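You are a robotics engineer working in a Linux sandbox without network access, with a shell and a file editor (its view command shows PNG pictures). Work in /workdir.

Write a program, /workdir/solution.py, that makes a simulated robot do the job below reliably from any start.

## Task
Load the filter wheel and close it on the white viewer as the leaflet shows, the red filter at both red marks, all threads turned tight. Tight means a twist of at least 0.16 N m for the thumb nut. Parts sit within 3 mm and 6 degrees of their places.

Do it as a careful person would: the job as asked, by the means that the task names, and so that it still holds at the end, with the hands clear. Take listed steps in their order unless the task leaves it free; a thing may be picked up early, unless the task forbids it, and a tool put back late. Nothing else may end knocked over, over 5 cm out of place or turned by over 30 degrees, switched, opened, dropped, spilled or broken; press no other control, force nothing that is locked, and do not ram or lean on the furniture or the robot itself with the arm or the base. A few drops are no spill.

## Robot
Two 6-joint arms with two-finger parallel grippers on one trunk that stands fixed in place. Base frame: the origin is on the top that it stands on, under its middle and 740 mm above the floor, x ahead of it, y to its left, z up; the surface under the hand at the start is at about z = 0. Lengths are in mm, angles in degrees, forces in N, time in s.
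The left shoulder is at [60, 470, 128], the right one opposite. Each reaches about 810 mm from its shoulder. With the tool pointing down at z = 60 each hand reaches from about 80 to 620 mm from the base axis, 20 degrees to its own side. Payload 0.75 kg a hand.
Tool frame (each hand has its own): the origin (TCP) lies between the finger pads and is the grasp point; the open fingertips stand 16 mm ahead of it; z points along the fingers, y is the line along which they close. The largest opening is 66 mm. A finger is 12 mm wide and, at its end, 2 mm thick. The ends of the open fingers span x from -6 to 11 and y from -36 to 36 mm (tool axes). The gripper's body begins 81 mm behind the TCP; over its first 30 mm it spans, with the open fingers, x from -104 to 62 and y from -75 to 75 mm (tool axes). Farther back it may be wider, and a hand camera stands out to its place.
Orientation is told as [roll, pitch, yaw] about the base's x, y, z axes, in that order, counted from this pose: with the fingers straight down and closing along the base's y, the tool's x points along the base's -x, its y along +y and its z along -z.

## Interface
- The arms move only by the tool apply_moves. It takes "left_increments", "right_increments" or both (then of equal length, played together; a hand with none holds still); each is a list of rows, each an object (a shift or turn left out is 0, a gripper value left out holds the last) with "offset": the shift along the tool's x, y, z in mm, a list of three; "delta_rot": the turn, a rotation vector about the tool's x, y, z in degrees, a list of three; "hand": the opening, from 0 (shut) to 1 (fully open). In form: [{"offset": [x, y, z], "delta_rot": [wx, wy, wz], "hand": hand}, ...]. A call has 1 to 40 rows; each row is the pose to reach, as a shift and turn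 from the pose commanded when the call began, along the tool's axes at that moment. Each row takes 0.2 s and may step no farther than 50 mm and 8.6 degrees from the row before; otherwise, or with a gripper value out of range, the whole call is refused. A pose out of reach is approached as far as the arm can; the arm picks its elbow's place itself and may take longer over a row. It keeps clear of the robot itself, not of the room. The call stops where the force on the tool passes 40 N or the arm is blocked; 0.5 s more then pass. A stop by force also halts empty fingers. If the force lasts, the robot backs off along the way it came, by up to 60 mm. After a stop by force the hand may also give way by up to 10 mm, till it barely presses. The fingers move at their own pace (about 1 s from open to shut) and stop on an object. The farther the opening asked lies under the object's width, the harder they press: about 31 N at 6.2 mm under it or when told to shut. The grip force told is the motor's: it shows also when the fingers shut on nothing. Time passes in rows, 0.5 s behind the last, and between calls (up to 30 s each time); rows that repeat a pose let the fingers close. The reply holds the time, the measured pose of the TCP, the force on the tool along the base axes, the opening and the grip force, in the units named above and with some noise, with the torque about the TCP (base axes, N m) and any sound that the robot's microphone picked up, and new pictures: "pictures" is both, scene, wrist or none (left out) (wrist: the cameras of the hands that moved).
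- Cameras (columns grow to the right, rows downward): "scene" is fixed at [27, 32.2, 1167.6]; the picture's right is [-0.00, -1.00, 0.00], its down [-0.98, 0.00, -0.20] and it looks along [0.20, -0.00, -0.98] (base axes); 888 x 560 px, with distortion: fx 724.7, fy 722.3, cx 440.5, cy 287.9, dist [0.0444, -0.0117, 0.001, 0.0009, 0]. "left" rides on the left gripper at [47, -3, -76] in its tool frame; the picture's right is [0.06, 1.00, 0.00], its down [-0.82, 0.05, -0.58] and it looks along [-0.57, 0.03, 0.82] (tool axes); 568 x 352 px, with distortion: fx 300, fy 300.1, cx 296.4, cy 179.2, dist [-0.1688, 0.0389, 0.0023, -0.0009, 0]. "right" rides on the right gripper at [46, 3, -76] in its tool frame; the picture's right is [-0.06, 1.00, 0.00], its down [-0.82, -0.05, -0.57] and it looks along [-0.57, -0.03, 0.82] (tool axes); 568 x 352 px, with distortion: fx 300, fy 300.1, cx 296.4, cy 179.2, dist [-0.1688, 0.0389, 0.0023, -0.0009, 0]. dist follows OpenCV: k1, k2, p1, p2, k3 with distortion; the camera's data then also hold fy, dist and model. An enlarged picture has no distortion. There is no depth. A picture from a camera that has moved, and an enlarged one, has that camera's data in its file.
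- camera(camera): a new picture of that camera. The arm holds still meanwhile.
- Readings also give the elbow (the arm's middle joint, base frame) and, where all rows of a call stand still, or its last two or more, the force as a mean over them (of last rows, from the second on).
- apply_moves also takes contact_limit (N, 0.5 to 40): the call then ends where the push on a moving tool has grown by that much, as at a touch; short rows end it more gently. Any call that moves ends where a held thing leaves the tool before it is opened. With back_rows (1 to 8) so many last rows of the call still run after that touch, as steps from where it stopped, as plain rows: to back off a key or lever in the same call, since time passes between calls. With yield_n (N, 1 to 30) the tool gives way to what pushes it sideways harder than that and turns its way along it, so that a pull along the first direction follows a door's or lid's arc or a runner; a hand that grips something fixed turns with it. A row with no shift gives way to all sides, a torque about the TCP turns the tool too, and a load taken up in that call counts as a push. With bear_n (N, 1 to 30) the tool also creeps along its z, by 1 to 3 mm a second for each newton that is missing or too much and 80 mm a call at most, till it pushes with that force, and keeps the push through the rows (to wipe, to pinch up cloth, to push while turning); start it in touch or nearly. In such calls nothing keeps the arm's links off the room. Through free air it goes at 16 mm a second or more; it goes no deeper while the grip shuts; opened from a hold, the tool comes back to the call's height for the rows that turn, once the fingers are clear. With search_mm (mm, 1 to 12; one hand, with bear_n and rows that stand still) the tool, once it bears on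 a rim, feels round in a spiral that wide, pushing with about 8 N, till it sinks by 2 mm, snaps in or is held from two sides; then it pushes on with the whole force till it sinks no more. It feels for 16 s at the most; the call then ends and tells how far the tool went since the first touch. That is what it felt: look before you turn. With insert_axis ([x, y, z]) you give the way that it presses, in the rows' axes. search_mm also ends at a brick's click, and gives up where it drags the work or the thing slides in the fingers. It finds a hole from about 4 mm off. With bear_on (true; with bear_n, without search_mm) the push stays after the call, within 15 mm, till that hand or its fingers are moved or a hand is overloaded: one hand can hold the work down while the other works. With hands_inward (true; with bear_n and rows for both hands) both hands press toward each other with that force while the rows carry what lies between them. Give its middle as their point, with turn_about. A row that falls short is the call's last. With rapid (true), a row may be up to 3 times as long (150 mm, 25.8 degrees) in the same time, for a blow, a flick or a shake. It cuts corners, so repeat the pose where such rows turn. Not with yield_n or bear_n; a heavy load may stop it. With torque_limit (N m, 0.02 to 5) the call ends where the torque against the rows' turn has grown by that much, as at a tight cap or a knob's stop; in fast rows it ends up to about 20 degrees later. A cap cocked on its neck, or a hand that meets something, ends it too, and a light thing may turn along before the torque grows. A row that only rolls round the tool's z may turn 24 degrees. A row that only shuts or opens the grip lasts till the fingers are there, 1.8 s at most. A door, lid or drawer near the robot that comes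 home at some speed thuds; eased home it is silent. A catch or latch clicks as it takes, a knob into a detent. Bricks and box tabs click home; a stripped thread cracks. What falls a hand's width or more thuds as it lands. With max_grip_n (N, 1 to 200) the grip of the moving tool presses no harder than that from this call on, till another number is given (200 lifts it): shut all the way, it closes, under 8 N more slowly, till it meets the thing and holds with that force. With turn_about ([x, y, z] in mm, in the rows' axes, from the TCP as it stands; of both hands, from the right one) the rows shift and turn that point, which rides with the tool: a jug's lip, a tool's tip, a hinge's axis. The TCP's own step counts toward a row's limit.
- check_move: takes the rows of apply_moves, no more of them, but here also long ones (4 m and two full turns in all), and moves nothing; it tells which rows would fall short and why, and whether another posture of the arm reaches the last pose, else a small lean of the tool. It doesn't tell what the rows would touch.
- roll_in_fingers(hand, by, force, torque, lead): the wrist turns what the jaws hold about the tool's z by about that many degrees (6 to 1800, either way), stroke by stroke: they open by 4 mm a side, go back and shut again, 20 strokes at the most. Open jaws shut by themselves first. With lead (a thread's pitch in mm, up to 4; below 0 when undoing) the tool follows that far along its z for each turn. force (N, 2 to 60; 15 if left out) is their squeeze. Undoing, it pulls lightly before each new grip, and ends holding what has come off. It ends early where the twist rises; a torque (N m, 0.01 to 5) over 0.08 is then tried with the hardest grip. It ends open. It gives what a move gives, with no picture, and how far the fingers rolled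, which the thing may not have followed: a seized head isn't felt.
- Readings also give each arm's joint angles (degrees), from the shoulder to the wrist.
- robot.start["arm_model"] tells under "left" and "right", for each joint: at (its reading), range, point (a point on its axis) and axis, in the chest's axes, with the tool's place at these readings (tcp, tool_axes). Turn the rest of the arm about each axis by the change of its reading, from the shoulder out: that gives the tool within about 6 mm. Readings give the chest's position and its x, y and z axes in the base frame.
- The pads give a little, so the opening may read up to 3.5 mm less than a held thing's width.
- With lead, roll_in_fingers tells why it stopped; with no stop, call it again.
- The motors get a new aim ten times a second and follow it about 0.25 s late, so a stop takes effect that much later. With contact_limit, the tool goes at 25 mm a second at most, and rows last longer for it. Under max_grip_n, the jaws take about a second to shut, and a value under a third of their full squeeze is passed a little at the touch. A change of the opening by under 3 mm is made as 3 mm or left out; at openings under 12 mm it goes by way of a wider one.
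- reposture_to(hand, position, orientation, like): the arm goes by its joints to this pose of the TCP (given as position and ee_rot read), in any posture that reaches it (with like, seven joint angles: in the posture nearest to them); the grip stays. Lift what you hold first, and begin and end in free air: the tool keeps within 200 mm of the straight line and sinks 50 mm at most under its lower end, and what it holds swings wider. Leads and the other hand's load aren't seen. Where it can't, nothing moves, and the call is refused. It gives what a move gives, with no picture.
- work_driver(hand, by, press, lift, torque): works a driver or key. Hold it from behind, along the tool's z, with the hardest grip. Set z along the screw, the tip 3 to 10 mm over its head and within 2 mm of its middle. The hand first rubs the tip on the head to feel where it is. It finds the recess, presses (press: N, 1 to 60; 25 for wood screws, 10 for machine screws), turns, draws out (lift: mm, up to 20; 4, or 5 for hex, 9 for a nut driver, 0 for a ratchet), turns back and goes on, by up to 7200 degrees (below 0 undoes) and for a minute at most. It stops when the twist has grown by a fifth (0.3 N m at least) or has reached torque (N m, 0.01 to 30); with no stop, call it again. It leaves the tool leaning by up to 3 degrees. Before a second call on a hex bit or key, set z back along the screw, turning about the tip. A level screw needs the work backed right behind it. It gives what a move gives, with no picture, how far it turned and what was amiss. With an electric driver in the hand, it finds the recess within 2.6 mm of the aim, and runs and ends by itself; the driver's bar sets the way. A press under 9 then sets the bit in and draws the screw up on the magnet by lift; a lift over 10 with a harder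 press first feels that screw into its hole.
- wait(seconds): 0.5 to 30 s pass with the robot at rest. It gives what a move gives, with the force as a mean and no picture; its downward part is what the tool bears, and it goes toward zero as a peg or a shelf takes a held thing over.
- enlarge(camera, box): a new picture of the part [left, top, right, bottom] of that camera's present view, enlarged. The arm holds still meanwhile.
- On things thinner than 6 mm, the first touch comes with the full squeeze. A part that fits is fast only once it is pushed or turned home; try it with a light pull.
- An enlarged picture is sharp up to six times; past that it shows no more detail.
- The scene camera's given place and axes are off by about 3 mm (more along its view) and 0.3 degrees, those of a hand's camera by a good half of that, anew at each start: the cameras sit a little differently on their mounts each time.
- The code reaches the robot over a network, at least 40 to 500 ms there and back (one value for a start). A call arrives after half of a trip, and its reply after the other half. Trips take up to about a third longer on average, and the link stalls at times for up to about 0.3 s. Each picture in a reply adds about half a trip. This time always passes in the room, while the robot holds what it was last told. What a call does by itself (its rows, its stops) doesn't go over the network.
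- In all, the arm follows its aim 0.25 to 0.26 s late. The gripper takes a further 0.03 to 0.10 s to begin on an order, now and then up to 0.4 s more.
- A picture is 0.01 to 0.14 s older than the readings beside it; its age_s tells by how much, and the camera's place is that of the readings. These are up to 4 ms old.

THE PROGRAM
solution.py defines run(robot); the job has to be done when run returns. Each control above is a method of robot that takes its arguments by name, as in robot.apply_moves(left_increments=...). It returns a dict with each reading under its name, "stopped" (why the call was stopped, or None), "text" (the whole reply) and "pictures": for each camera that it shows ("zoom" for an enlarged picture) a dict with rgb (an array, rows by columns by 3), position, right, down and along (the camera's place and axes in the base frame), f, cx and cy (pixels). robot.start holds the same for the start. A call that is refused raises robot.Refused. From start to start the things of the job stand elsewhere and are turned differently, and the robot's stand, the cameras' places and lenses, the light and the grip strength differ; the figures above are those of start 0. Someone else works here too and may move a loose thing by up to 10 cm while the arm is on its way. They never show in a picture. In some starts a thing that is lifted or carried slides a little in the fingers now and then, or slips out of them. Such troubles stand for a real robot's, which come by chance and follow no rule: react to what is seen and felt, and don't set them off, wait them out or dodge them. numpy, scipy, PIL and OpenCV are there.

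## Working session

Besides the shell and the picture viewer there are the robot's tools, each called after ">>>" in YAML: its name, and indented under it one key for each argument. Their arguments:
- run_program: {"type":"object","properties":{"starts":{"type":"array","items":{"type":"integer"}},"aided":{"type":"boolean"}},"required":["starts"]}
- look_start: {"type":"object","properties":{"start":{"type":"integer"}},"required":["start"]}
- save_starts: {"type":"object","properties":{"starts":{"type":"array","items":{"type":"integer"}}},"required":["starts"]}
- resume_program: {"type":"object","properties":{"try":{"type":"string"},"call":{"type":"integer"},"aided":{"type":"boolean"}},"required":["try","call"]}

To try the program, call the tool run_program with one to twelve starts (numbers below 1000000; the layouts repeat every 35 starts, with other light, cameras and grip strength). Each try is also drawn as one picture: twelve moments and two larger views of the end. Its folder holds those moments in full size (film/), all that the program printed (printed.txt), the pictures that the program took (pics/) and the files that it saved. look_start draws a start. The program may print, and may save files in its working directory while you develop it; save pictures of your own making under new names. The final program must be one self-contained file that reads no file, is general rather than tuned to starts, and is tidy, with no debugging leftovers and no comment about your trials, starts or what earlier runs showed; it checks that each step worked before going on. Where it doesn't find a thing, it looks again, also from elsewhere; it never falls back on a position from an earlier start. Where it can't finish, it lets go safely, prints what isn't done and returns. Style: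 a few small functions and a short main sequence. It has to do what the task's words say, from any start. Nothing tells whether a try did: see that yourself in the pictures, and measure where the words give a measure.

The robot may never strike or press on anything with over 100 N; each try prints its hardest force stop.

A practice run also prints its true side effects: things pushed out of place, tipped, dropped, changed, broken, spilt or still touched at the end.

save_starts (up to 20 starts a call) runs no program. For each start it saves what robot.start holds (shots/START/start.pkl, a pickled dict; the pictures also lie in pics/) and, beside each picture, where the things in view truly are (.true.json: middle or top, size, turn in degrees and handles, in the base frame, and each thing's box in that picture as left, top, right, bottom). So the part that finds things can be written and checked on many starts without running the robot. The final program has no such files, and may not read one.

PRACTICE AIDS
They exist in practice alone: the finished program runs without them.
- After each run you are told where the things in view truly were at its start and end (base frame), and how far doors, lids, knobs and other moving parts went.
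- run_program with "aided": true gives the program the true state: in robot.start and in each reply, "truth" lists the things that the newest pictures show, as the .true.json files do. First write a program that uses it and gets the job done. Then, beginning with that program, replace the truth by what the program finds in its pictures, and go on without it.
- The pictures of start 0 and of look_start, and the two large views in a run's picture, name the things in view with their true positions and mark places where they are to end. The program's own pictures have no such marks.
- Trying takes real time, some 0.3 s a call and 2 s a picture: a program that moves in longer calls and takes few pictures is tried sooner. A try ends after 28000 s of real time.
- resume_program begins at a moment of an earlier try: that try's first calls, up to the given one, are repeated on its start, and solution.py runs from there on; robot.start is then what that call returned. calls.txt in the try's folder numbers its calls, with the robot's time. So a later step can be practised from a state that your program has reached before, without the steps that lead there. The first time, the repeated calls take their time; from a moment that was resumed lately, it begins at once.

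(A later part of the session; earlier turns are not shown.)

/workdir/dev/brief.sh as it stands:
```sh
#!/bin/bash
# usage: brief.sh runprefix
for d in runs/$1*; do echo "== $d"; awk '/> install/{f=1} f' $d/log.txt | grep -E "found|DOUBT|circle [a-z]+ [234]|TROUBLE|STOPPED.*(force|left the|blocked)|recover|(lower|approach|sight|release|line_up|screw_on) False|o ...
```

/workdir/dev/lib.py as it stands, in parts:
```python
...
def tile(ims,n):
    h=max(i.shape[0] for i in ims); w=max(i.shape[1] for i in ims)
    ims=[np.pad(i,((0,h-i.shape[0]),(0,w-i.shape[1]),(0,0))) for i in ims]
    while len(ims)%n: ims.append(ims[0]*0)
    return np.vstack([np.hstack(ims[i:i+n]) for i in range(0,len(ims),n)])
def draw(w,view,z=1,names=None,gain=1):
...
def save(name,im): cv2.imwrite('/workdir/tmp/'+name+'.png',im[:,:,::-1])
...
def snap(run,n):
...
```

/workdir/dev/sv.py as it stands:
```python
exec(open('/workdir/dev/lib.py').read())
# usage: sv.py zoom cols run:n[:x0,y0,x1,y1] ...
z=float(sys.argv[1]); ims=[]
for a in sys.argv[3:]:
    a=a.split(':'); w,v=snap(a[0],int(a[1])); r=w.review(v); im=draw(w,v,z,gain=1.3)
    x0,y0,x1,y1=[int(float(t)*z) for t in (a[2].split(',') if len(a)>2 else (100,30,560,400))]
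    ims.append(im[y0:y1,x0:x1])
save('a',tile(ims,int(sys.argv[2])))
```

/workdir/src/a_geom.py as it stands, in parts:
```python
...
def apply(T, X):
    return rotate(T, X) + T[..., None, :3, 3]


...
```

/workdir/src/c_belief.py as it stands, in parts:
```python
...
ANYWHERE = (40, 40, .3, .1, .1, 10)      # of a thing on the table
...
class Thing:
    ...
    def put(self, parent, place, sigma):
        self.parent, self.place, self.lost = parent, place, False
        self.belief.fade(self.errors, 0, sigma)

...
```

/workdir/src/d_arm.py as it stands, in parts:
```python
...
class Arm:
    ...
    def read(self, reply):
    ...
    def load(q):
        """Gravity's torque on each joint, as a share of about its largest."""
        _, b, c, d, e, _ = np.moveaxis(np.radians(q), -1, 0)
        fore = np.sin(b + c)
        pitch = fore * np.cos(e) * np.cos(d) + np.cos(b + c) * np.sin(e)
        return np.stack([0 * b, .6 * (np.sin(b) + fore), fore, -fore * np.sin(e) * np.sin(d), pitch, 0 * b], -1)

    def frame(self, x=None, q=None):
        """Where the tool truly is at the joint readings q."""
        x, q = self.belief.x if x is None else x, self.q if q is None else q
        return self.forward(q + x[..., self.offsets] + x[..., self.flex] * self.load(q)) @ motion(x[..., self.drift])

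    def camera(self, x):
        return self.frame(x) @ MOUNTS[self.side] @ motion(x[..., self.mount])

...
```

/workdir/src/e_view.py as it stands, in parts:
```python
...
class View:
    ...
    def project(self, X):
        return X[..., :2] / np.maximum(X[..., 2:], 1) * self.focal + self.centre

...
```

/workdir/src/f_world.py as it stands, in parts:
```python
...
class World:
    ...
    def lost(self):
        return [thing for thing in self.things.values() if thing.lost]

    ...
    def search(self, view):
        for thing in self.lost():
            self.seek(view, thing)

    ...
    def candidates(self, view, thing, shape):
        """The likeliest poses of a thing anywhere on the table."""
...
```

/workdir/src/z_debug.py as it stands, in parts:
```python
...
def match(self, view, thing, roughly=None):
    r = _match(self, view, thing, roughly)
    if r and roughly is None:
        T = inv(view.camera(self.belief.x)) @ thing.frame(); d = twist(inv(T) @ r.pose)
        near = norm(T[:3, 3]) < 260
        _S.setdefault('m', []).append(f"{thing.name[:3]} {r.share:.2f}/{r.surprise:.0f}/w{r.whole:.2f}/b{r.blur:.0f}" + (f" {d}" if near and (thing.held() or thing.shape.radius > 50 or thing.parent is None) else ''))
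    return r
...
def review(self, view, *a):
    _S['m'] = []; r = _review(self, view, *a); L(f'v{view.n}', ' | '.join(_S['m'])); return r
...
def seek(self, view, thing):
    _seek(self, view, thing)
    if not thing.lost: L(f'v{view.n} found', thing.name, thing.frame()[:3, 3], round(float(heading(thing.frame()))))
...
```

```bash
cd /workdir; python3 - <<'EOF'
import glob,re,numpy as np
n=0
for d in sorted(glob.glob('runs/02[0146]_*')+glob.glob('runs/019_*')):
    pos={}; out=[]; n+=1; ctx=''
    for l in open(d+'/log.txt'):
        m=re.search(r'> (install|turn_to_mark) (\w+)',l)
        if m: ctx=m[2]
        m=re.search(r'^(\d+) .*found (\w+) \[\s*(\S+)\s+(\S+)\s+(\S+?)\s*\] (\S+)',l)
        if m:
            p=np.array([float(m[3]),float(m[4])]); k=m[2]
            if k in pos and np.hypot(*(p-pos[k]))>22: out.append(f"t{m[1]}({ctx[:3]}) {k} {pos[k].round().astype(int).tolist()}->{p.round().astype(int).tolist()} d{np.hypot(*(p-pos[k])):.0f}")
            pos[k]=p
    if out: print(d[5:],' | '.join(out))
print(n)
import sys; sys.path.insert(0,'dev'); import common
V=np.array([common.load(s)[1]['filter viewer']['centre'][:2] for s in range(35) if 'filter viewer' in common.load(s)[1]]); print(V.min(0),V.max(0))
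EOF
```

```text
019_start0 t202(yel) yellow [209, 487]->[357, 183] d338 | t642(nut) viewer [334, 6]->[308, 29] d36
019_start14 t544(nut) viewer [299, 0]->[282, 19] d25 | t664(nut) nut [565, 268]->[388, 167] d203
019_start3 t246(pur) purple [67, -217]->[161, -252] d101 | t459(nut) viewer [287, 33]->[279, 57] d25
019_start4 t430(cov) cover [358, -218]->[309, -157] d78
020_start43 t450(nut) nut [149, 142]->[443, -227] d472
021_start47 t340(red) red [174, -385]->[200, -139] d248
021_start54 t277(ora) orange [462, -408]->[403, -395] d60
021_start56 t255(gre) green [131, -123]->[195, -116] d64
024_start59 t147(blu) blue [223, 458]->[227, 362] d97
024_start85 t585(nut) nut [95, 212]->[354, 3] d333
024_start88 t41(whe) viewer [321, 20]->[364, 82] d75
026_start67 t239(gre) green [166, -188]->[197, -178] d33 | t244(gre) green [197, -178]->[245, -151] d55
026_start69 t737(nut) viewer [347, -30]->[376, -2] d40
026_start72 t220(pur) purple [161, -221]->[149, -174] d49 | t234(pur) purple [149, -174]->[142, -134] d40
026_start74 t37(whe) viewer [282, 20]->[205, 39] d78
46
[252. -59.] [402.  82.]
```

```bash
cd /workdir; for i in 5 6 7; do echo "-- t$i"; head -12 dev/t$i.py | cut -c1-170; done; cat > dev/t9.py <<'EOF'
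exec(open('/workdir/dev/lib.py').read())
# replay the survey views of runs: which filters are found, and how far from where the run found them
import re
for d in sorted(glob.glob('runs/'+sys.argv[1]+'*')):
    found={}
    for l in open(d+'/log.txt'):
        if '> install' in l: break
        m=re.search(r'v(\d+) found (\w+) \[\s*(\S+)\s+(\S+)\s+(\S+?)\s*\]',l)
        if m: found[m[2]]=(int(m[1]),np.array([float(m[3]),float(m[4])]))
    out=[]
    for n in sorted({v[0] for v in found.values()}|{1}):
        w,v=snap(d[5:],n); before={t.name for t in w.lost()}; w.review(v); w.search(v)
        for k in before:
            t=w.things[k]
            if t.lost and found[k][0]==n: out.append(f'v{n} MISS {k}')
            if not t.lost and (found[k][0]!=n or norm(t.frame()[:2,3]-found[k][1])>3): out.append(f'v{n} {k} (was v{found[k][0]}) off {norm(t.frame()[:2,3]-found[k][1]):.0f}')
    print(d[5:],'; '.join(out),flush=True)
EOF
python3 dev/t9.py 024 > tmp/t9a.txt & python3 dev/t9.py 026; wait; cat tmp/t9a.txt
```

```text
-- t5
exec(open('/workdir/dev/lib.py').read())
sys.path.insert(0,'dev'); import common
R=[]
for s in range(35):
    d,t=common.load(s)
    for n in NAMES:
        if n in('leaflet','viewer') or NAMES[n] not in t: continue
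        x,y=t[NAMES[n]]['centre'][:2]; v=np.array([x-60,470-abs(y)])
        R.append((np.degrees(np.arctan2(v[1],v[0])),norm(v),s,n,x,y))
print('by bearing'); [print(f'{b:.0f} {r:.0f}',*o[:2],np.round(o[2:])) for b,r,*o in sorted(R)[::-1][:14]]
print('by dist'); [print(f'{b:.0f} {r:.0f}',*o[:2],np.round(o[2:])) for b,r,*o in sorted(R,key=lambda r:r[1])[:12]]
print('least bearing',[(round(b),round(r)) for b,r,*o in sorted(R)[:5]])
-- t6
exec(open('/workdir/dev/lib.py').read())
ims=[]
for s in ST:
    L=pickle.load(open(f'runs/009_start{s}/log.pkl','rb')); w=World(L['start'])
    r,z=L['survey'][0]
    for a in w.arms: a.read(r)
    v=w.scene_view(r['pictures']['scene']); th=w.things['leaflet']; o=[]; tp=truepose('leaflet',L['truth'])
    for place in w.candidates(v,th):
        th.put(None,place,ANYWHERE); size=14
        f=w.match(v,th,(size,size,99,99,99,4))
        if f: o.append(f"sh{f.share:.2f} wh{f.whole:.2f} sc{f.score:.2f} su{f.surprise:.0f} {twist(inv(tp)@v.camera(w.belief.x)@f.pose)[[0,1,5]].round()}")
    print(s,tp[:2,3],round(heading(tp)),' | '.join(o[:2]))
-- t7
exec(open('/workdir/dev/lib.py').read())
D=[]
for s in ST:
    L=pickle.load(open(f'runs/009_start{s}/log.pkl','rb')); w=World(L['start'])
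    r,z=L['survey'][0]
    for a in w.arms: a.read(r)
    v=w.scene_view(r['pictures']['scene']); 
    for n,t in w.things.items():
        if n!='leaflet' and NAMES[n] in L['truth']:
            t.put(None,truepose(n,L['truth']),(.5,.5,.2,.1,.1,.5)); 
    w.review(v); w.review(v)
    th=w.things['leaflet']; th.put(None,truepose('leaflet',L['truth']),(.5,.5,.1,.1,.1,.2)); D.append((w,v,th))
026_start65 v1 purple (was v2) off 2
026_start66 v1 orange (was v1) off 4
026_start67 
026_start68 v1 green (was v2) off 3; v1 purple (was v2) off 4
026_start69 v1 purple (was v2) off 2; v2 MISS purple; v11 orange (was v11) off 14; v11 red (was v11) off 8
026_start70 v1 orange (was v2) off 3; v1 purple (was v2) off 3
026_start71 
026_start72 v1 MISS orange
026_start74 
026_start75 
026_start78 v10 yellow (was v10) off 19
026_start92 v1 MISS orange; v1 yellow (was v3) off 4
024_start57 
024_start58 
024_start59 v1 purple (was v1) off 3; v1 green (was v1) off 3
024_start60 v8 blue (was v8) off 19
024_start61 
024_start62 v1 purple (was v2) off 1; v1 yellow (was v4) off 3
024_start63 v8 blue (was v8) off 13; v10 yellow (was v10) off 4
024_start64 
024_start82 v2 orange (was v2) off 3
024_start83 v1 orange (was v2) off 2; v1 red (was v2) off 2
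024_start85 v1 MISS blue
024_start88 v1 orange (was v2) off 4
```

```bash
cd /workdir; cat > dev/an33.py <<'EOF'
exec(open('/workdir/dev/lib.py').read())
ims=[]
for a in sys.argv[1:]:
    run,n,name=a.split(':'); w,v=snap(run,int(n)); w.review(v); t=w.things[name]
    for o in w.lost():
        if o is t: break
        w.seek(v,o)
    out=[]; P0=None
    for place in w.candidates(v,t,t.shape):
        t.put(None,place,ANYWHERE); r=w.match(v,t,(2.8,2.8,99,99,99,4))
        if r: out.append(f"{place[:2,3]} sh{r.share:.2f} w{r.whole:.2f} sc{r.score:.2f} su{r.surprise:.0f}")
        if P0 is None: P0=place
    print(a,' | '.join(out)); t.lost=True; w.seek(v,t)
    if t.lost: t.put(None,P0,ANYWHERE)
    u=v.project(apply(inv(v.camera(w.belief.x))@t.frame(),np.array([[0,0,7.]])))[0]; z=5; im=draw(w,v,z,[name]); x,y=(u*z).astype(int); ims.append(im[max(y-130,0):y+130,max(x-130,0):x+130])
save('a',tile(ims,len(ims)))
EOF
python3 dev/an33.py 026_start78:10:yellow 024_start60:8:blue 026_start72:1:orange 026_start92:1:orange 024_start85:1:blue 026_start69:2:purple
```

```text
026_start78:10:yellow [177.5 365. ] sh0.97 w0.78 sc0.68 su0
024_start60:8:blue [385.  507.5] sh0.89 w0.90 sc0.69 su0
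026_start72:1:orange [ 577.5 -307.5] sh0.35 w0.35 sc0.32 su0
026_start92:1:orange 
024_start85:1:blue 
026_start69:2:purple [ 257.5 -357.5] sh0.64 w0.66 sc0.52 su0
```

View /workdir/tmp/a.png

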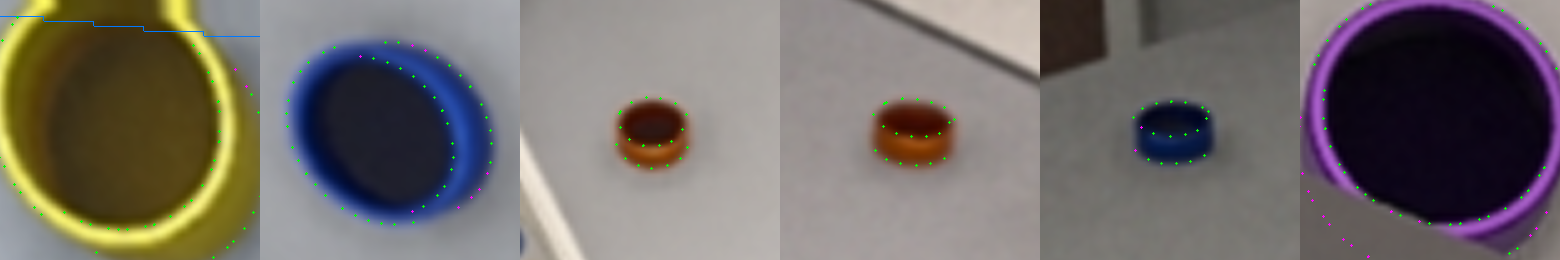

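>>> run_program:
  starts: [69,74,67,72,93,94,95,96,97,98,99,100]

```text
start 69: the program ran to its end; ended at 554 s after 393 calls; force stops 0; side effects: none; picture: runs/028_start69/film.png
truly, at the start (base frame, mm): filter viewer middle [351.0, -35.0, 44.0], turned 102.0 degrees; filter wheel middle [343.0, 186.0, 15.0], turned -165.0 degrees; red filter middle [259.0, -479.0, 8.0], turned 79.0 degrees; yellow filter middle [109.0, 292.0, 8.0], turned -29.0 degrees; blue filter middle [185.0, 271.0, 8.0], turned 175.0 degrees; orange filter middle [324.0, -486.0, 8.0], turned 13.0 degrees; green filter middle [140.0, -70.0, 8.0], turned 145.0 degrees; purple filter middle [256.0, -363.0, 8.0], turned -142.0 degrees; wheel cover middle [394.0, -305.0, 8.0], turned -103.0 degrees; thumb nut middle [211.0, 172.0, 9.0], turned -101.0 degrees; leaflet middle [585.0, 50.0, 133.0], turned -87.0 degrees
truly, at the end (base frame, mm): filter viewer middle [351.0, -35.0, 44.0], turned 102.0 degrees; filter wheel middle [351.0, -35.0, 57.0], turned 102.0 degrees; red filter middle [402.0, -25.0, 53.0], turned 70.0 degrees; yellow filter middle [367.0, 14.0, 53.0], turned 85.0 degrees; blue filter middle [316.0, 3.0, 53.0], turned -177.0 degrees; orange filter middle [301.0, -46.0, 53.0], turned 45.0 degrees; green filter middle [336.0, -85.0, 53.0], turned 51.0 degrees; purple filter middle [386.0, -74.0, 53.0], turned -79.0 degrees; wheel cover middle [351.0, -35.0, 68.0], turned -77.0 degrees; thumb nut middle [351.0, -35.0, 86.0], turned -129.0 degrees

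start 74: the program ran to its end; ended at 736 s after 375 calls; force stops 0; side effects: none; picture: runs/028_start74/film.png
truly, at the start (base frame, mm): filter viewer middle [285.0, 24.0, 44.0], turned -87.0 degrees; filter wheel middle [329.0, 223.0, 15.0], turned 94.0 degrees; red filter middle [42.0, -285.0, 8.0], turned 142.0 degrees; yellow filter middle [16.0, 139.0, 8.0], turned -111.0 degrees; blue filter middle [97.0, 297.0, 8.0], turned -5.0 degrees; orange filter middle [394.0, -424.0, 8.0], turned -45.0 degrees; green filter middle [234.0, -187.0, 8.0], turned 24.0 degrees; purple filter middle [237.0, -289.0, 8.0], turned -96.0 degrees; wheel cover middle [359.0, -215.0, 8.0], turned 91.0 degrees; thumb nut middle [430.0, 49.0, 9.0], turned -93.0 degrees; leaflet middle [564.0, 0.0, 133.0], turned -90.0 degrees
truly, at the end (base frame, mm): filter viewer middle [285.0, 24.0, 44.0], turned -87.0 degrees; filter wheel middle [286.0, 24.0, 57.0], turned -88.0 degrees; red filter middle [233.0, 23.0, 53.0], turned 14.0 degrees; yellow filter middle [261.0, -21.0, 53.0], turned -160.0 degrees; blue filter middle [313.0, -20.0, 53.0], turned 142.0 degrees; orange filter middle [337.0, 26.0, 53.0], turned -3.0 degrees; green filter middle [310.0, 70.0, 53.0], turned 18.0 degrees; purple filter middle [258.0, 68.0, 53.0], turned -32.0 degrees; wheel cover middle [286.0, 24.0, 68.0], turned 92.0 degrees; thumb nut middle [285.0, 24.0, 86.0], turned -104.0 degrees

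start 67: the program ran to its end; ended at 613 s after 423 calls; force stops 0; side effects: none; picture: runs/028_start67/film.png
truly, at the start (base frame, mm): filter viewer middle [326.0, -43.0, 44.0], turned 120.0 degrees; filter wheel middle [375.0, 194.0, 15.0], turned 162.0 degrees; red filter middle [241.0, -457.0, 8.0], turned 21.0 degrees; yellow filter middle [130.0, 213.0, 8.0], turned -36.0 degrees; blue filter middle [343.0, 444.0, 8.0], turned 5.0 degrees; orange filter middle [454.0, -490.0, 8.0], turned -38.0 degrees; green filter middle [161.0, -183.0, 8.0], turned 16.0 degrees; purple filter middle [148.0, -263.0, 8.0], turned -149.0 degrees; wheel cover middle [338.0, -323.0, 8.0], turned -92.0 degrees; thumb nut middle [97.0, 37.0, 9.0], turned 9.0 degrees; leaflet middle [601.0, -103.0, 133.0], turned -89.0 degrees
truly, at the end (base frame, mm): filter viewer middle [326.0, -43.0, 44.0], turned 120.0 degrees; filter wheel middle [326.0, -44.0, 57.0], turned 120.0 degrees; red filter middle [371.0, -18.0, 53.0], turned 32.0 degrees; yellow filter middle [326.0, 8.0, 53.0], turned 30.0 degrees; blue filter middle [281.0, -18.0, 53.0], turned -68.0 degrees; orange filter middle [281.0, -70.0, 53.0], turned 16.0 degrees; green filter middle [326.0, -96.0, 53.0], turned -46.0 degrees; purple filter middle [371.0, -70.0, 53.0], turned -118.0 degrees; wheel cover middle [326.0, -44.0, 68.0], turned -60.0 degrees; thumb nut middle [326.0, -43.0, 86.0], turned -102.0 degrees

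start 72: the program ran to its end; ended at 518 s after 353 calls; force stops 0; side effects: none; picture: runs/028_start72/film.png
truly, at the start (base frame, mm): filter viewer middle [332.0, 2.0, 44.0], turned -82.0 degrees; filter wheel middle [302.0, 215.0, 15.0], turned 164.0 degrees; red filter middle [428.0, -476.0, 8.0], turned -153.0 degrees; yellow filter middle [163.0, 342.0, 8.0], turned -151.0 degrees; blue filter middle [258.0, 376.0, 8.0], turned 83.0 degrees; orange filter middle [590.0, -326.0, 8.0], turned 143.0 degrees; green filter middle [189.0, -126.0, 8.0], turned 79.0 degrees; purple filter middle [158.0, -220.0, 8.0], turned -132.0 degrees; wheel cover middle [398.0, -256.0, 8.0], turned 160.0 degrees; thumb nut middle [444.0, 239.0, 9.0], turned -173.0 degrees; leaflet middle [614.0, 0.0, 133.0], turned -90.0 degrees
truly, at the end (base frame, mm): filter viewer middle [332.0, 2.0, 44.0], turned -82.0 degrees; filter wheel middle [332.0, 3.0, 57.0], turned -82.0 degrees; red filter middle [281.0, -5.0, 53.0], turned -140.0 degrees; yellow filter middle [313.0, -46.0, 53.0], turned 35.0 degrees; blue filter middle [364.0, -39.0, 53.0], turned 49.0 degrees; orange filter middle [384.0, 10.0, 53.0], turned 170.0 degrees; green filter middle [352.0, 50.0, 53.0], turned 46.0 degrees; purple filter middle [301.0, 43.0, 53.0], turned -124.0 degrees; wheel cover middle [333.0, 3.0, 68.0], turned -142.0 degrees; thumb nut middle [332.0, 2.0, 86.0], turned 176.0 degrees

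start 93: the program ran to its end; ended at 712 s after 398 calls; force stops 0; side effects: none; picture: runs/028_start93/film.png
truly, at the start (base frame, mm): filter viewer middle [310.0, 22.0, 44.0], turned -178.0 degrees; filter wheel middle [344.0, 268.0, 15.0], turned -63.0 degrees; red filter middle [169.0, -332.0, 8.0], turned -136.0 degrees; yellow filter middle [380.0, 424.0, 8.0], turned 122.0 degrees; blue filter middle [251.0, 512.0, 8.0], turned -74.0 degrees; orange filter middle [448.0, -367.0, 8.0], turned 85.0 degrees; green filter middle [101.0, -8.0, 8.0], turned 84.0 degrees; purple filter middle [178.0, -121.0, 8.0], turned 143.0 degrees; wheel cover middle [377.0, -199.0, 8.0], turned -89.0 degrees; thumb nut middle [168.0, 162.0, 9.0], turned -75.0 degrees; leaflet middle [604.0, 113.0, 133.0], turned -86.0 degrees
truly, at the end (base frame, mm): filter viewer middle [307.0, 25.0, 44.0], turned -178.0 degrees; filter wheel middle [307.0, 26.0, 57.0], turned -178.0 degrees; red filter middle [305.0, 77.0, 53.0], turned 86.0 degrees; yellow filter middle [262.0, 50.0, 53.0], turned 72.0 degrees; blue filter middle [263.0, -1.0, 53.0], turned 157.0 degrees; orange filter middle [309.0, -26.0, 53.0], turned 139.0 degrees; green filter middle [353.0, 1.0, 53.0], turned 3.0 degrees; purple filter middle [351.0, 53.0, 53.0], turned 109.0 degrees; wheel cover middle [307.0, 26.0, 68.0], turned -58.0 degrees; thumb nut middle [307.0, 25.0, 86.0], turned -50.0 degrees; aperture ring middle [270.0, -880.0, 9.0], turned -90.0 degrees; large lens cell middle [390.0, -860.0, 10.0], turned -90.0 degrees

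start 94: the program ran to its end; ended at 809 s after 488 calls; force stops 0; side effects: none; picture: runs/028_start94/film.png
truly, at the start (base frame, mm): filter viewer middle [324.0, -59.0, 44.0], turned 41.0 degrees; filter wheel middle [353.0, 206.0, 15.0], turned -175.0 degrees; red filter middle [310.0, -299.0, 8.0], turned 13.0 degrees; yellow filter middle [277.0, 334.0, 8.0], turned 90.0 degrees; blue filter middle [217.0, 453.0, 8.0], turned -87.0 degrees; orange filter middle [347.0, -406.0, 8.0], turned -13.0 degrees; green filter middle [93.0, -172.0, 8.0], turned -60.0 degrees; purple filter middle [240.0, -236.0, 8.0], turned 141.0 degrees; wheel cover middle [475.0, -321.0, 8.0], turned 178.0 degrees; thumb nut middle [418.0, 361.0, 9.0], turned -119.0 degrees; leaflet middle [590.0, 32.0, 133.0], turned -91.0 degrees
truly, at the end (base frame, mm): filter viewer middle [324.0, -59.0, 44.0], turned 41.0 degrees; filter wheel middle [324.0, -59.0, 57.0], turned 40.0 degrees; red filter middle [357.0, -99.0, 53.0], turned 71.0 degrees; yellow filter middle [375.0, -50.0, 53.0], turned 91.0 degrees; blue filter middle [341.0, -11.0, 53.0], turned -151.0 degrees; orange filter middle [290.0, -20.0, 53.0], turned -36.0 degrees; green filter middle [273.0, -69.0, 53.0], turned -136.0 degrees; purple filter middle [307.0, -108.0, 53.0], turned 149.0 degrees; wheel cover middle [324.0, -60.0, 68.0], turned -139.0 degrees; thumb nut middle [324.0, -59.0, 86.0], turned 161.0 degrees

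start 95: the program ran to its end; ended at 501 s after 338 calls; force stops 0; side effects: none; picture: runs/028_start95/film.png
truly, at the start (base frame, mm): filter viewer middle [269.0, 36.0, 44.0], turned -12.0 degrees; filter wheel middle [246.0, 262.0, 15.0], turned -174.0 degrees; red filter middle [393.0, -388.0, 8.0], turned -99.0 degrees; yellow filter middle [251.0, 405.0, 8.0], turned -44.0 degrees; blue filter middle [371.0, 517.0, 8.0], turned -99.0 degrees; orange filter middle [312.0, -373.0, 8.0], turned -57.0 degrees; green filter middle [180.0, -124.0, 8.0], turned 113.0 degrees; purple filter middle [150.0, -346.0, 8.0], turned 7.0 degrees; wheel cover middle [383.0, -197.0, 8.0], turned -101.0 degrees; thumb nut middle [415.0, 224.0, 9.0], turned 16.0 degrees; leaflet middle [615.0, 70.0, 133.0], turned -90.0 degrees
truly, at the end (base frame, mm): filter viewer middle [269.0, 36.0, 44.0], turned -12.0 degrees; filter wheel middle [270.0, 36.0, 57.0], turned -12.0 degrees; red filter middle [259.0, -15.0, 53.0], turned -45.0 degrees; yellow filter middle [308.0, 1.0, 53.0], turned -82.0 degrees; blue filter middle [319.0, 52.0, 53.0], turned -124.0 degrees; orange filter middle [280.0, 87.0, 53.0], turned -30.0 degrees; green filter middle [231.0, 70.0, 53.0], turned 117.0 degrees; purple filter middle [220.0, 20.0, 53.0], turned -104.0 degrees; wheel cover middle [269.0, 35.0, 68.0], turned -72.0 degrees; thumb nut middle [269.0, 36.0, 86.0], turned -21.0 degrees; aperture ring middle [270.0, -880.0, 9.0], turned -90.0 degrees; large lens cell middle [390.0, -860.0, 10.0], turned -90.0 degrees

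start 96: the program ran to its end; ended at 560 s after 417 calls; force stops 0; side effects: none; picture: runs/028_start96/film.png
truly, at the start (base frame, mm): filter viewer middle [348.0, 22.0, 44.0], turned -80.0 degrees; filter wheel middle [257.0, 267.0, 15.0], turned -71.0 degrees; red filter middle [322.0, -423.0, 8.0], turned 49.0 degrees; yellow filter middle [324.0, 427.0, 8.0], turned 55.0 degrees; blue filter middle [504.0, 396.0, 8.0], turned -119.0 degrees; orange filter middle [525.0, -415.0, 8.0], turned -35.0 degrees; green filter middle [166.0, -46.0, 8.0], turned 95.0 degrees; wheel cover middle [384.0, -229.0, 8.0], turned -111.0 degrees; thumb nut middle [488.0, 262.0, 9.0], turned 156.0 degrees; leaflet middle [607.0, -29.0, 133.0], turned -88.0 degrees
truly, at the end (base frame, mm): filter viewer middle [347.0, 22.0, 44.0], turned -81.0 degrees; filter wheel middle [348.0, 22.0, 57.0], turned -80.0 degrees; red filter middle [296.0, 13.0, 53.0], turned 37.0 degrees; yellow filter middle [330.0, -27.0, 53.0], turned 4.0 degrees; blue filter middle [381.0, -17.0, 53.0], turned -165.0 degrees; orange filter middle [399.0, 32.0, 53.0], turned 9.0 degrees; green filter middle [365.0, 71.0, 53.0], turned 33.0 degrees; purple filter middle [314.0, 62.0, 53.0], turned 34.0 degrees; wheel cover middle [348.0, 23.0, 68.0], turned -80.0 degrees; thumb nut middle [347.0, 22.0, 86.0], turned 102.0 degrees
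truly, parts that move: light switch rocker turns from -7 (shut) to 7 (open) degrees: 7 at the start, 7 to 7 on the way, 7 at the end

start 97: the program ran to its end; ended at 643 s after 370 calls; force stops 0; side effects: none; picture: runs/028_start97/film.png
truly, at the start (base frame, mm): filter viewer middle [321.0, 77.0, 44.0], turned -87.0 degrees; filter wheel middle [225.0, 296.0, 15.0], turned 117.0 degrees; red filter middle [277.0, -424.0, 8.0], turned 32.0 degrees; yellow filter middle [278.0, 518.0, 8.0], turned 55.0 degrees; blue filter middle [409.0, 533.0, 8.0], turned 49.0 degrees; green filter middle [136.0, -148.0, 8.0], turned 100.0 degrees; purple filter middle [253.0, -348.0, 8.0], turned 114.0 degrees; wheel cover middle [329.0, -142.0, 8.0], turned -12.0 degrees; thumb nut middle [477.0, 356.0, 9.0], turned -86.0 degrees; leaflet middle [552.0, 100.0, 133.0], turned -86.0 degrees
truly, at the end (base frame, mm): filter viewer middle [240.0, 81.0, 44.0], turned -87.0 degrees; filter wheel middle [240.0, 81.0, 57.0], turned -88.0 degrees; red filter middle [188.0, 79.0, 53.0], turned 178.0 degrees; yellow filter middle [216.0, 35.0, 53.0], turned -94.0 degrees; blue filter middle [267.0, 38.0, 53.0], turned -33.0 degrees; orange filter middle [292.0, 83.0, 53.0], turned -158.0 degrees; green filter middle [264.0, 127.0, 53.0], turned 49.0 degrees; purple filter middle [212.0, 125.0, 53.0], turned -68.0 degrees; wheel cover middle [239.0, 81.0, 68.0], turned 32.0 degrees; thumb nut middle [240.0, 81.0, 86.0], turned -97.0 degrees; large lens cell middle [340.0, -860.0, 10.0], turned -90.0 degrees; aperture ring middle [220.0, -880.0, 9.0], turned -90.0 degrees

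start 98: the program ran to its end; ended at 545 s after 385 calls; force stops 0; side effects: none; picture: runs/028_start98/film.png
truly, at the start (base frame, mm): filter viewer middle [338.0, 4.0, 44.0], turned -113.0 degrees; filter wheel middle [407.0, 234.0, 15.0], turned 14.0 degrees; red filter middle [210.0, -521.0, 8.0], turned 49.0 degrees; yellow filter middle [221.0, 301.0, 8.0], turned -69.0 degrees; blue filter middle [422.0, 443.0, 8.0], turned 33.0 degrees; orange filter middle [299.0, -512.0, 8.0], turned -28.0 degrees; green filter middle [161.0, -66.0, 8.0], turned -101.0 degrees; purple filter middle [219.0, -340.0, 8.0], turned -26.0 degrees; wheel cover middle [437.0, -349.0, 8.0], turned -134.0 degrees; thumb nut middle [353.0, 382.0, 9.0], turned 112.0 degrees; leaflet middle [614.0, 0.0, 133.0], turned -90.0 degrees
truly, at the end (base frame, mm): filter viewer middle [337.0, 5.0, 44.0], turned -113.0 degrees; filter wheel middle [337.0, 5.0, 57.0], turned -114.0 degrees; red filter middle [289.0, 27.0, 53.0], turned -178.0 degrees; yellow filter middle [295.0, -25.0, 53.0], turned -125.0 degrees; blue filter middle [343.0, -46.0, 53.0], turned -94.0 degrees; orange filter middle [385.0, -15.0, 53.0], turned 1.0 degrees; green filter middle [379.0, 36.0, 53.0], turned -166.0 degrees; purple filter middle [331.0, 57.0, 53.0], turned 124.0 degrees; wheel cover middle [337.0, 6.0, 68.0], turned -114.0 degrees; thumb nut middle [337.0, 5.0, 86.0], turned 65.0 degrees

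start 99: the program ran to its end; ended at 601 s after 388 calls; force stops 0; side effects: none; picture: runs/028_start99/film.png
truly, at the start (base frame, mm): filter viewer middle [402.0, 35.0, 44.0], turned -92.0 degrees; filter wheel middle [156.0, 279.0, 15.0], turned 107.0 degrees; red filter middle [179.0, -345.0, 8.0], turned -107.0 degrees; yellow filter middle [349.0, 325.0, 8.0], turned -127.0 degrees; blue filter middle [488.0, 422.0, 8.0], turned 97.0 degrees; orange filter middle [339.0, -373.0, 8.0], turned 80.0 degrees; green filter middle [178.0, 30.0, 8.0], turned 109.0 degrees; purple filter middle [122.0, -90.0, 8.0], turned -176.0 degrees; wheel cover middle [378.0, -202.0, 8.0], turned 9.0 degrees; thumb nut middle [248.0, 49.0, 9.0], turned 165.0 degrees; leaflet middle [614.0, 50.0, 133.0], turned -90.0 degrees
truly, at the end (base frame, mm): filter viewer middle [402.0, 35.0, 44.0], turned -92.0 degrees; filter wheel middle [403.0, 36.0, 57.0], turned -92.0 degrees; red filter middle [351.0, 38.0, 53.0], turned 126.0 degrees; yellow filter middle [375.0, -8.0, 53.0], turned -177.0 degrees; blue filter middle [427.0, -10.0, 53.0], turned 48.0 degrees; orange filter middle [455.0, 34.0, 53.0], turned 102.0 degrees; green filter middle [430.0, 79.0, 53.0], turned -157.0 degrees; purple filter middle [379.0, 81.0, 53.0], turned 110.0 degrees; wheel cover middle [403.0, 36.0, 68.0], turned 28.0 degrees; thumb nut middle [402.0, 35.0, 86.0], turned 139.0 degrees; aperture ring middle [270.0, -880.0, 9.0], turned -90.0 degrees; large lens cell middle [390.0, -860.0, 10.0], turned -90.0 degrees

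start 100: the program ran to its end; ended at 513 s after 348 calls; force stops 0; side effects: none; picture: runs/028_start100/film.png
truly, at the start (base frame, mm): filter viewer middle [352.0, -19.0, 44.0], turned 81.0 degrees; filter wheel middle [383.0, 199.0, 15.0], turned -81.0 degrees; red filter middle [247.0, -430.0, 8.0], turned -142.0 degrees; yellow filter middle [240.0, 276.0, 8.0], turned -104.0 degrees; blue filter middle [319.0, 392.0, 8.0], turned -161.0 degrees; orange filter middle [453.0, -477.0, 8.0], turned -128.0 degrees; green filter middle [256.0, -169.0, 8.0], turned -157.0 degrees; purple filter middle [162.0, -243.0, 8.0], turned 18.0 degrees; wheel cover middle [381.0, -311.0, 8.0], turned -96.0 degrees; thumb nut middle [233.0, 340.0, 9.0], turned -11.0 degrees; leaflet middle [589.0, -84.0, 133.0], turned -90.0 degrees
truly, at the end (base frame, mm): filter viewer middle [351.0, -21.0, 44.0], turned 81.0 degrees; filter wheel middle [351.0, -21.0, 57.0], turned 82.0 degrees; red filter middle [402.0, -28.0, 53.0], turned -114.0 degrees; yellow filter middle [383.0, 20.0, 53.0], turned -50.0 degrees; blue filter middle [331.0, 27.0, 53.0], turned 162.0 degrees; orange filter middle [299.0, -14.0, 53.0], turned 1.0 degrees; green filter middle [319.0, -62.0, 53.0], turned -170.0 degrees; purple filter middle [370.0, -69.0, 53.0], turned 14.0 degrees; wheel cover middle [351.0, -20.0, 68.0], turned -38.0 degrees; thumb nut middle [351.0, -21.0, 86.0], turned -11.0 degrees
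```

```bash
cd /workdir; cp solution.py wip/sol_028.py; dev/brief.sh 028 60 16; cat runs/028_*/printed.txt | head
```

```text
== runs/028_start100
44 c15 v7 found wheel [341.3 173.4 -0. ] -171|46 c16 < approach False|141 c99 circle yellow 2|295 c237 > waystation nut
-0.3 -1.7 -0.3 -1.9 -1.3 -1.1 0.9 0.9 1.0 1.0 1.0
== runs/028_start67
86 c57 circle wheel 2|88 c59 circle wheel 3|326 c289 > waystation nut|353 c299 TROUBLE the fingers did not close on the nut|353 c299 TROUBLE the fingers did not close on the nut|353 c299 TROUBLE the fingers did not close on the nut|353 c299 > recover nut|356 c301 > waystation nut|374 c308 TROUBLE the fingers did not close on the nut|374 c308 TROUBLE the fingers did not close on the nut|374 c308 TROUBLE the fingers did not close on the nut|374 c308 > recover nut|377 c310 > waystation nut|396 c317 TROUBLE the fingers did not close on the nut|396 c317 TROUBLE the fingers did not close on the nut|396 c317 TROUBLE the fingers did not close on the nut
0.1 1.2 -0.8 -1.1 -2.3 -1.5 -2.8 -0.3 -0.3 -0.3 -0.3
== runs/028_start69
70 c42 circle wheel 2|314 c256 circle cover 2|318 c258 circle cover 3|321 c260 circle cover 4|324 c262 < lower False|358 c299 > waystation nut
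-0.1 -0.5 1.9 2.1 1.7 2.2 -1.5 -0.2 -5.6 1.4 1.4
== runs/028_start72
117 c77 circle blue 2
-0.4 0.5 -0.7 -3.6 -8.0 -7.4 -5.6 -0.2 0.1 0.1 0.0
== runs/028_start74
76 c32 circle wheel 2|134 c68 > waystation yellow|498 c277 > waystation nut
0.0 -0.7 -2.2 1.1 1.7 2.3 0.6 0.6 2.2 -0.2 -0.1
== runs/028_start93
116 c56 circle wheel 2
-0.3 -0.3 -1.2 -1.6 -2.8 -3.9 -3.5 0.1 0.5 0.5 0.5
== runs/028_start94
72 c31 TROUBLE the wheel slipped in the fingers|72 c31 > recover wheel|74 c32 STOPPED stopped in row 1 (left hand): the held thing |104 c49 v30 found wheel [352.2 204.9 -0. ] 95|243 c151 circle yellow 2|366 c240 circle green 2|369 c242 circle green 3|373 c244 circle green 4|376 c246 < lower False|427 c286 TROUBLE the orange slipped in the fingers|427 c286 > recover orange|430 c287 > waystation orange|558 c381 > waystation nut
-0.3 1.5 -1.3 -1.0 -1.9 -5.9 -4.9 0.4 1.6 -0.1 0.0
== runs/028_start95

-0.3 -0.5 -0.3 -0.2 -0.9 -7.2 -8.1 -0.2 0.6 0.6 0.5
== runs/028_start96
89 c64 circle wheel 2|92 c66 circle wheel 3|95 c68 circle wheel 4|97 c70 < lower False|374 c317 circle cover 2|376 c319 circle cover 3
-0.2 -0.5 -1.5 -5.5 -10.3 -11.2 -13.0 0.1 0.8 0.8 0.8
== runs/028_start97
68 c25 < sight False|74 c32 v26 found viewer [229. 83.4 -0. ] -177|330 c209 circle green 2|431 c281 > waystation nut
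-0.2 -0.4 -0.4 3.3 4.8 6.3 8.7 -0.6 -0.5 -0.5 -0.6
== runs/028_start98
93 c61 v27 found blue [480. 436. -0.1] -3|95 c62 < approach False
-0.2 -0.8 -2.9 -3.3 -3.7 -4.2 -7.3 -0.3 -0.5 -0.5 -0.6
== runs/028_start99
136 c85 circle blue 2|319 c223 circle orange 2|384 c271 circle cover 2|388 c273 circle cover 3|536 c356 TROUBLE the fingers did not close on the nut|536 c356 TROUBLE the fingers did not close on the nut|536 c356 > recover nut
0.1 1.9 0.7 -1.0 -0.4 0.3 -3.0 -0.1 -0.1 -0.1 -0.1
```

```bash
cd /workdir; awk '$1>=326 && $1<=440' runs/028_start67/log.txt | grep -v " mv " | grep -vE "> (sight|approach|screw_on|pick_up)|< sight True" | uniq -f2 | sed -E 's/ +/ /g' | cut -c1-110 | head -48; echo; awk '$1>=520 && $1<=560' runs/028_start99/log.txt | sed -E 's/ +/ /g' | cut -c1-170 | head -30
```

```text
326 c289 v106 cov 0.91/2/w0.70/b5 [-0.4 -0.9 1.4 -0.4 0.3 0.4] | whe 0.91/1/w0.06/b1 [ 0.5 0.1 0.3 0. -0. 0.2]
326 c289 < release True
326 c289 > seated cover wheel
326 c289 misfit cover [0.7 1.5] [-0.5 -0.5 1. -0.4 0.2 -0.1]
326 c289 < seated True
326 c289 wheelyaw -0.3
326 c289 > turn_to_mark cover viewer
326 c289 wheelyaw -0.3
326 c289 > install nut viewer
326 c289 > waystation nut
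345 c291 v107 nut 1.00/2/w0.81/b3 [-2.6 -1. 0.3 -0.1 0.1 0. ]
347 c293 v108 nut 1.00/1/w0.79/b3 [ 0.5 -0.1 0.6 0. -0.1 -0.1]
349 c295 settle 2 [ 0.7 -0.3 1.2 -0.3 -1. -0. ]
350 c297 v109 nut 1.00/1/w0.79/b3 [-0.1 -0.2 0.4 0.1 0. -0. ]
351 c298 settle 1 [ 0.5 0.7 1.1 -0.1 0. -0.3]
351 c298 < approach True
351 c298 > clasp right nut
353 c299 TROUBLE the fingers did not close on the nut
353 c299 TROUBLE the fingers did not close on the nut
353 c299 TROUBLE the fingers did not close on the nut
353 c299 > recover nut
356 c301 > waystation nut
369 c303 v110 nut 0.97/9/w0.78/b2 [-2.7 -2.8 0.4 -0.1 0.1 0.1]
371 c305 v111 nut 0.98/1/w0.78/b3 [-1.3 0.1 -0. 0. -0.1 0. ]
371 c305 settle 0 [ 0.1 0.1 -0.9 0.1 -0.1 -0.4]
373 c307 v112 nut 0.98/1/w0.79/b3 [-0.2 -0.1 0.3 0.1 0. -0. ]
373 c307 settle 0 [ 1.1 -0.2 -0.5 -0.2 0.2 0.3]
373 c307 < approach True
373 c307 > clasp right nut
374 c308 TROUBLE the fingers did not close on the nut
374 c308 TROUBLE the fingers did not close on the nut
374 c308 TROUBLE the fingers did not close on the nut
374 c308 > recover nut
377 c310 > waystation nut
391 c312 v113 nut 1.00/0/w0.79/b2 [-0.4 -0.2 -0.3 -0. -0.1 0.2]
393 c314 v114 nut 0.96/0/w0.76/b3 [-0.2 -0.3 0.2 0. -0. -0. ]
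393 c314 settle 0 [-1.3 1.3 0.7 -0.5 0. -0.2]
394 c316 v115 nut 0.99/0/w0.78/b3 [ 0.1 -0.2 -0.2 0.1 0. -1. ]
394 c316 settle 0 [ 0.3 0. 0.4 -0.7 0.2 -1.1]
394 c316 < approach True
394 c316 > clasp right nut
396 c317 TROUBLE the fingers did not close on the nut
396 c317 TROUBLE the fingers did not close on the nut
396 c317 TROUBLE the fingers did not close on the nut
396 c317 > recover nut
400 c319 > waystation nut
413 c321 v116 nut 1.00/1/w0.79/b2 [-1. -0.2 -0.1 -0. -0. 0.7]
415 c323 v117 nut 0.97/0/w0.78/b3 [ 0.2 0.3 -0.4 0. -0. 0.1]

526 c350 roll 300.1 got 299.8 Mz 0.05 w 29.2 15.8 nutz 80.3
526 c350 > let_go left nut
527 c351 mv l [0.0, 0.0, 0.0, 0.0, 0.0, 0.0] miss [-0.0, -0.01, 0.02, 0.0, -0.02, 0.1] F [-3.1, 2.8, -1.0]
533 c353 roll -300.0 got -299.5 Mz -0.03 w 60.1 0.0 nutz 79.3
533 c354 v129 cov 0.91/1/w0.50/b2 [ 0.1 -0.5 0.3 -0.1 0.1 0.1] | nut 0.93/0/w0.74/b1 | vie 1.00/0/w0.06/b1 [-0.1 -0. -0.1 -0. 0. 0. ]
534 c355 mv l [0.02, 0.64, 0.0, 0.0, 0.0, 0.0] miss [0.01, 0.08, 0.24, 0.0, -0.14, -0.2] F [-1.1, 0.5, 1.8]
534 c355 settle 1 [-0.3 0. 2.1 -0. -0.2 -0.2]
534 c355 > clasp left nut
536 c356 TROUBLE the fingers did not close on the nut
536 c356 TROUBLE the fingers did not close on the nut
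536 c356 > recover nut
539 c358 mv l [-0.0, 1.18, -8.16, 0.0, 6.97, 0.02] miss [-0.04, -0.37, -0.22, 0.06, 0.02, 0.17] F [-6.8, 8.6, -2.8]
539 c358 > screw_on nut viewer
539 c358 > sight left nut
545 c359 mv l [0.04, -10.85, 20.75, -0.0, -9.7, 149.83] miss [0.03, 0.6, -0.18, 0.09, 0.27, -0.6] F [7.6, -9.2, 1.3]
545 c360 v130 nut 0.77/0/w0.61/b3 | nut 0.77/0/w0.61/b9 | cov 0.87/1/w0.59/b1 [-0.2 0.2 0.2 0.1 0.2 -0. ] | vie 0.99/0/w0.22/b1 [-0.1 0. -0. -0. 0. 0. ]
545 c360 < sight True
545 c360 > approach left nut
547 c361 mv l [-0.04, 9.69, -18.37, -0.14, 8.05, -9.35] miss [0.01, -1.18, 0.61, -0.04, -0.23, 0.57] F [-5.1, 6.9, -1.9]
547 c362 v131 nut 0.85/0/w0.71/b3 | cov 0.85/0/w0.45/b1 [-0.1 0. 0.2 -0. 0.1 -0. ] | lea 0.92/1/w0.21/b1 [ 0.8 -0.3 0.3 -0. -0.1 -0.1] | vie 1.00/2/w0.18/b1 [ 0. 0.1 -0.4
548 c363 mv l [0.07, 0.87, 0.0, 0.0, -0.31, -0.43] miss [0.12, 0.21, 0.44, -0.28, -0.3, -0.26] F [-2.0, 2.6, 1.8]
548 c363 settle 1 [ 0.2 0.3 4.3 0.3 0.3 -0.4]
550 c364 mv l [-0.17, -0.8, 5.07, 0.4, -4.48, 0.0] miss [0.03, 0.57, -0.89, -0.14, 0.67, 0.02] F [7.2, -9.2, 1.1]
550 c365 v132 nut 0.82/0/w0.65/b3 | cov 0.88/1/w0.41/b1 [-0.2 0.1 0.1 -0.1 0.2 0.1] | vie 0.99/0/w0.12/b1 [-0. 0.1 -0.2 0. 0. -0. ]
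550 c365 settle 0 [-0.6 0.1 0. -0. 0.3 -0.2]
550 c365 < approach True
550 c365 > clasp left nut
552 c366 width 28.4 q [-52.9 58.2 30.5 4.5 93. -9.9]
556 c367 roll 159.9 got 159.4 Mz 0.03 w 28.4 14.5 nutz 79.3
556 c367 > let_go left nut
```

```bash
cd /workdir; python3 - <<'EOF'
exec(open('/workdir/dev/lib.py').read())
for run,ns in (('028_start67',(109,110,112,113,115,116,118,119,120,121,122)),('028_start99',(129,130)),('026_start69',(139,140,143,144,146))):
    for n in ns:
        w,v=snap(run,n); t=w.things['nut']; a=min(w.arms,key=lambda a:norm(a.frame()[:3,3]-t.frame()[:3,3])); T=inv(t.frame())@a.frame()
        print(run,n,[(x.opening,x.width) for x in w.arms],'tilt %.0f'%np.degrees(np.arccos(-T[2,2])),'tip',apply(T,np.array([[0,0,16.],[6,0,16]])).round(1).tolist())
EOF
awk '$1>=413 && $1<=450' runs/028_start67/log.txt | grep -E "settle|width|TROUBLE|v1" | sed -E 's/ +/ /g' | cut -c1-100 | head -12; python3 dev/sv.py 3 3 028_start67:109:260,80,420,240 028_start99:129:260,80,420,240 028_start99:132:260,80,420,240
```

```text
028_start67 109 [(51, 51.2), (46, 46.2)] tilt 30 tip [[-1.9, 3.5, 15.0], [2.9, 1.7, 12.0]]
028_start67 110 [(51, 51.2), (65.6, 65.6)] tilt 30 tip [[82.3, -30.8, 116.6], [87.2, -32.6, 113.6]]
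028_start67 112 [(51, 51.2), (46, 45.6)] tilt 30 tip [[-1.3, 0.6, 9.6], [3.6, -1.2, 6.6]]
028_start67 113 [(51, 51.2), (65.6, 65.6)] tilt 30 tip [[83.5, -29.9, 118.6], [88.3, -31.6, 115.6]]
028_start67 115 [(51, 51.2), (46, 45.6)] tilt 30 tip [[-2.1, 0.6, 8.8], [2.8, -1.2, 5.9]]
028_start67 116 [(51, 51.2), (65.6, 65.6)] tilt 30 tip [[82.7, -31.4, 117.9], [87.6, -33.2, 114.9]]
028_start67 118 [(51, 51.2), (46, 45.6)] tilt 35 tip [[-3.8, -0.2, 10.6], [0.8, -1.8, 7.2]]
028_start67 119 [(51, 51.2), (65.6, 65.6)] tilt 35 tip [[93.7, -35.2, 118.7], [98.3, -36.8, 115.2]]
028_start67 120 [(51, 51.2), (46, 45.6)] tilt 35 tip [[-3.8, 2.5, 34.6], [0.8, 0.9, 31.2]]
028_start67 121 [(51, 51.2), (46, 45.6)] tilt 35 tip [[-5.1, 1.1, 11.0], [-0.5, -0.6, 7.6]]
028_start67 122 [(51, 51.2), (0, 28.0)] tilt 36 tip [[-3.6, 1.3, 10.4], [1.0, -0.4, 6.9]]
028_start99 129 [(60, 60.1), (64, 64.3)] tilt 1 tip [[-0.5, 0.7, 14.4], [-1.5, 6.7, 14.5]]
028_start99 130 [(66, 66.0), (64, 64.3)] tilt 1 tip [[19.1, -24.1, 28.7], [23.1, -28.6, 28.8]]
026_start69 139 [(51, 50.9), (46, 46.4)] tilt 35 tip [[0.8, 3.4, 12.7], [2.5, -1.2, 9.3]]
026_start69 140 [(51, 50.9), (60, 59.7)] tilt 35 tip [[36.0, -92.0, 116.0], [37.7, -96.6, 112.5]]
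026_start69 143 [(51, 50.9), (46, 45.6)] tilt 40 tip [[1.0, 2.0, 8.1], [1.8, -2.5, 4.3]]
026_start69 144 [(51, 50.9), (65.7, 65.7)] tilt 26 tip [[-25.1, 70.7, 115.4], [-27.0, 75.8, 112.8]]
026_start69 146 [(46, 46.0), (65.7, 65.7)] tilt 25 tip [[0.4, -1.2, 7.5], [-1.4, 3.9, 5.0]]
413 c321 v116 nut 1.00/1/w0.79/b2 [-1. -0.2 -0.1 -0. -0. 0.7]
415 c323 v117 nut 0.97/0/w0.78/b3 [ 0.2 0.3 -0.4 0. -0. 0.1]
415 c323 settle 0 [-1.8 0.6 0.3 0.1 -0.1 -0.2]
416 c325 v118 nut 0.99/1/w0.77/b3 [-0.2 -0.4 0.3 0.1 -0. -0.1]
416 c325 settle 0 [-0. 0.9 0.1 -0.9 0.2 -0.2]
418 c326 TROUBLE the fingers did not close on the nut
418 c326 TROUBLE the fingers did not close on the nut
418 c326 TROUBLE the fingers did not close on the nut
435 c330 v119 nut 1.00/6/w0.80/b2 [-1.7 -2.6 -0. -0.1 0. -0. ]
437 c332 v120 nut 0.96/1/w0.76/b3 [ 0.1 -0.3 0.7 0. -0.1 -0.1]
437 c332 settle 0 [-0.8 -1.3 1. -0.1 0.2 -0.4]
438 c334 v121 nut 0.98/0/w0.78/b3 [-0.1 0. 0.3 0. -0. -0. ]
```

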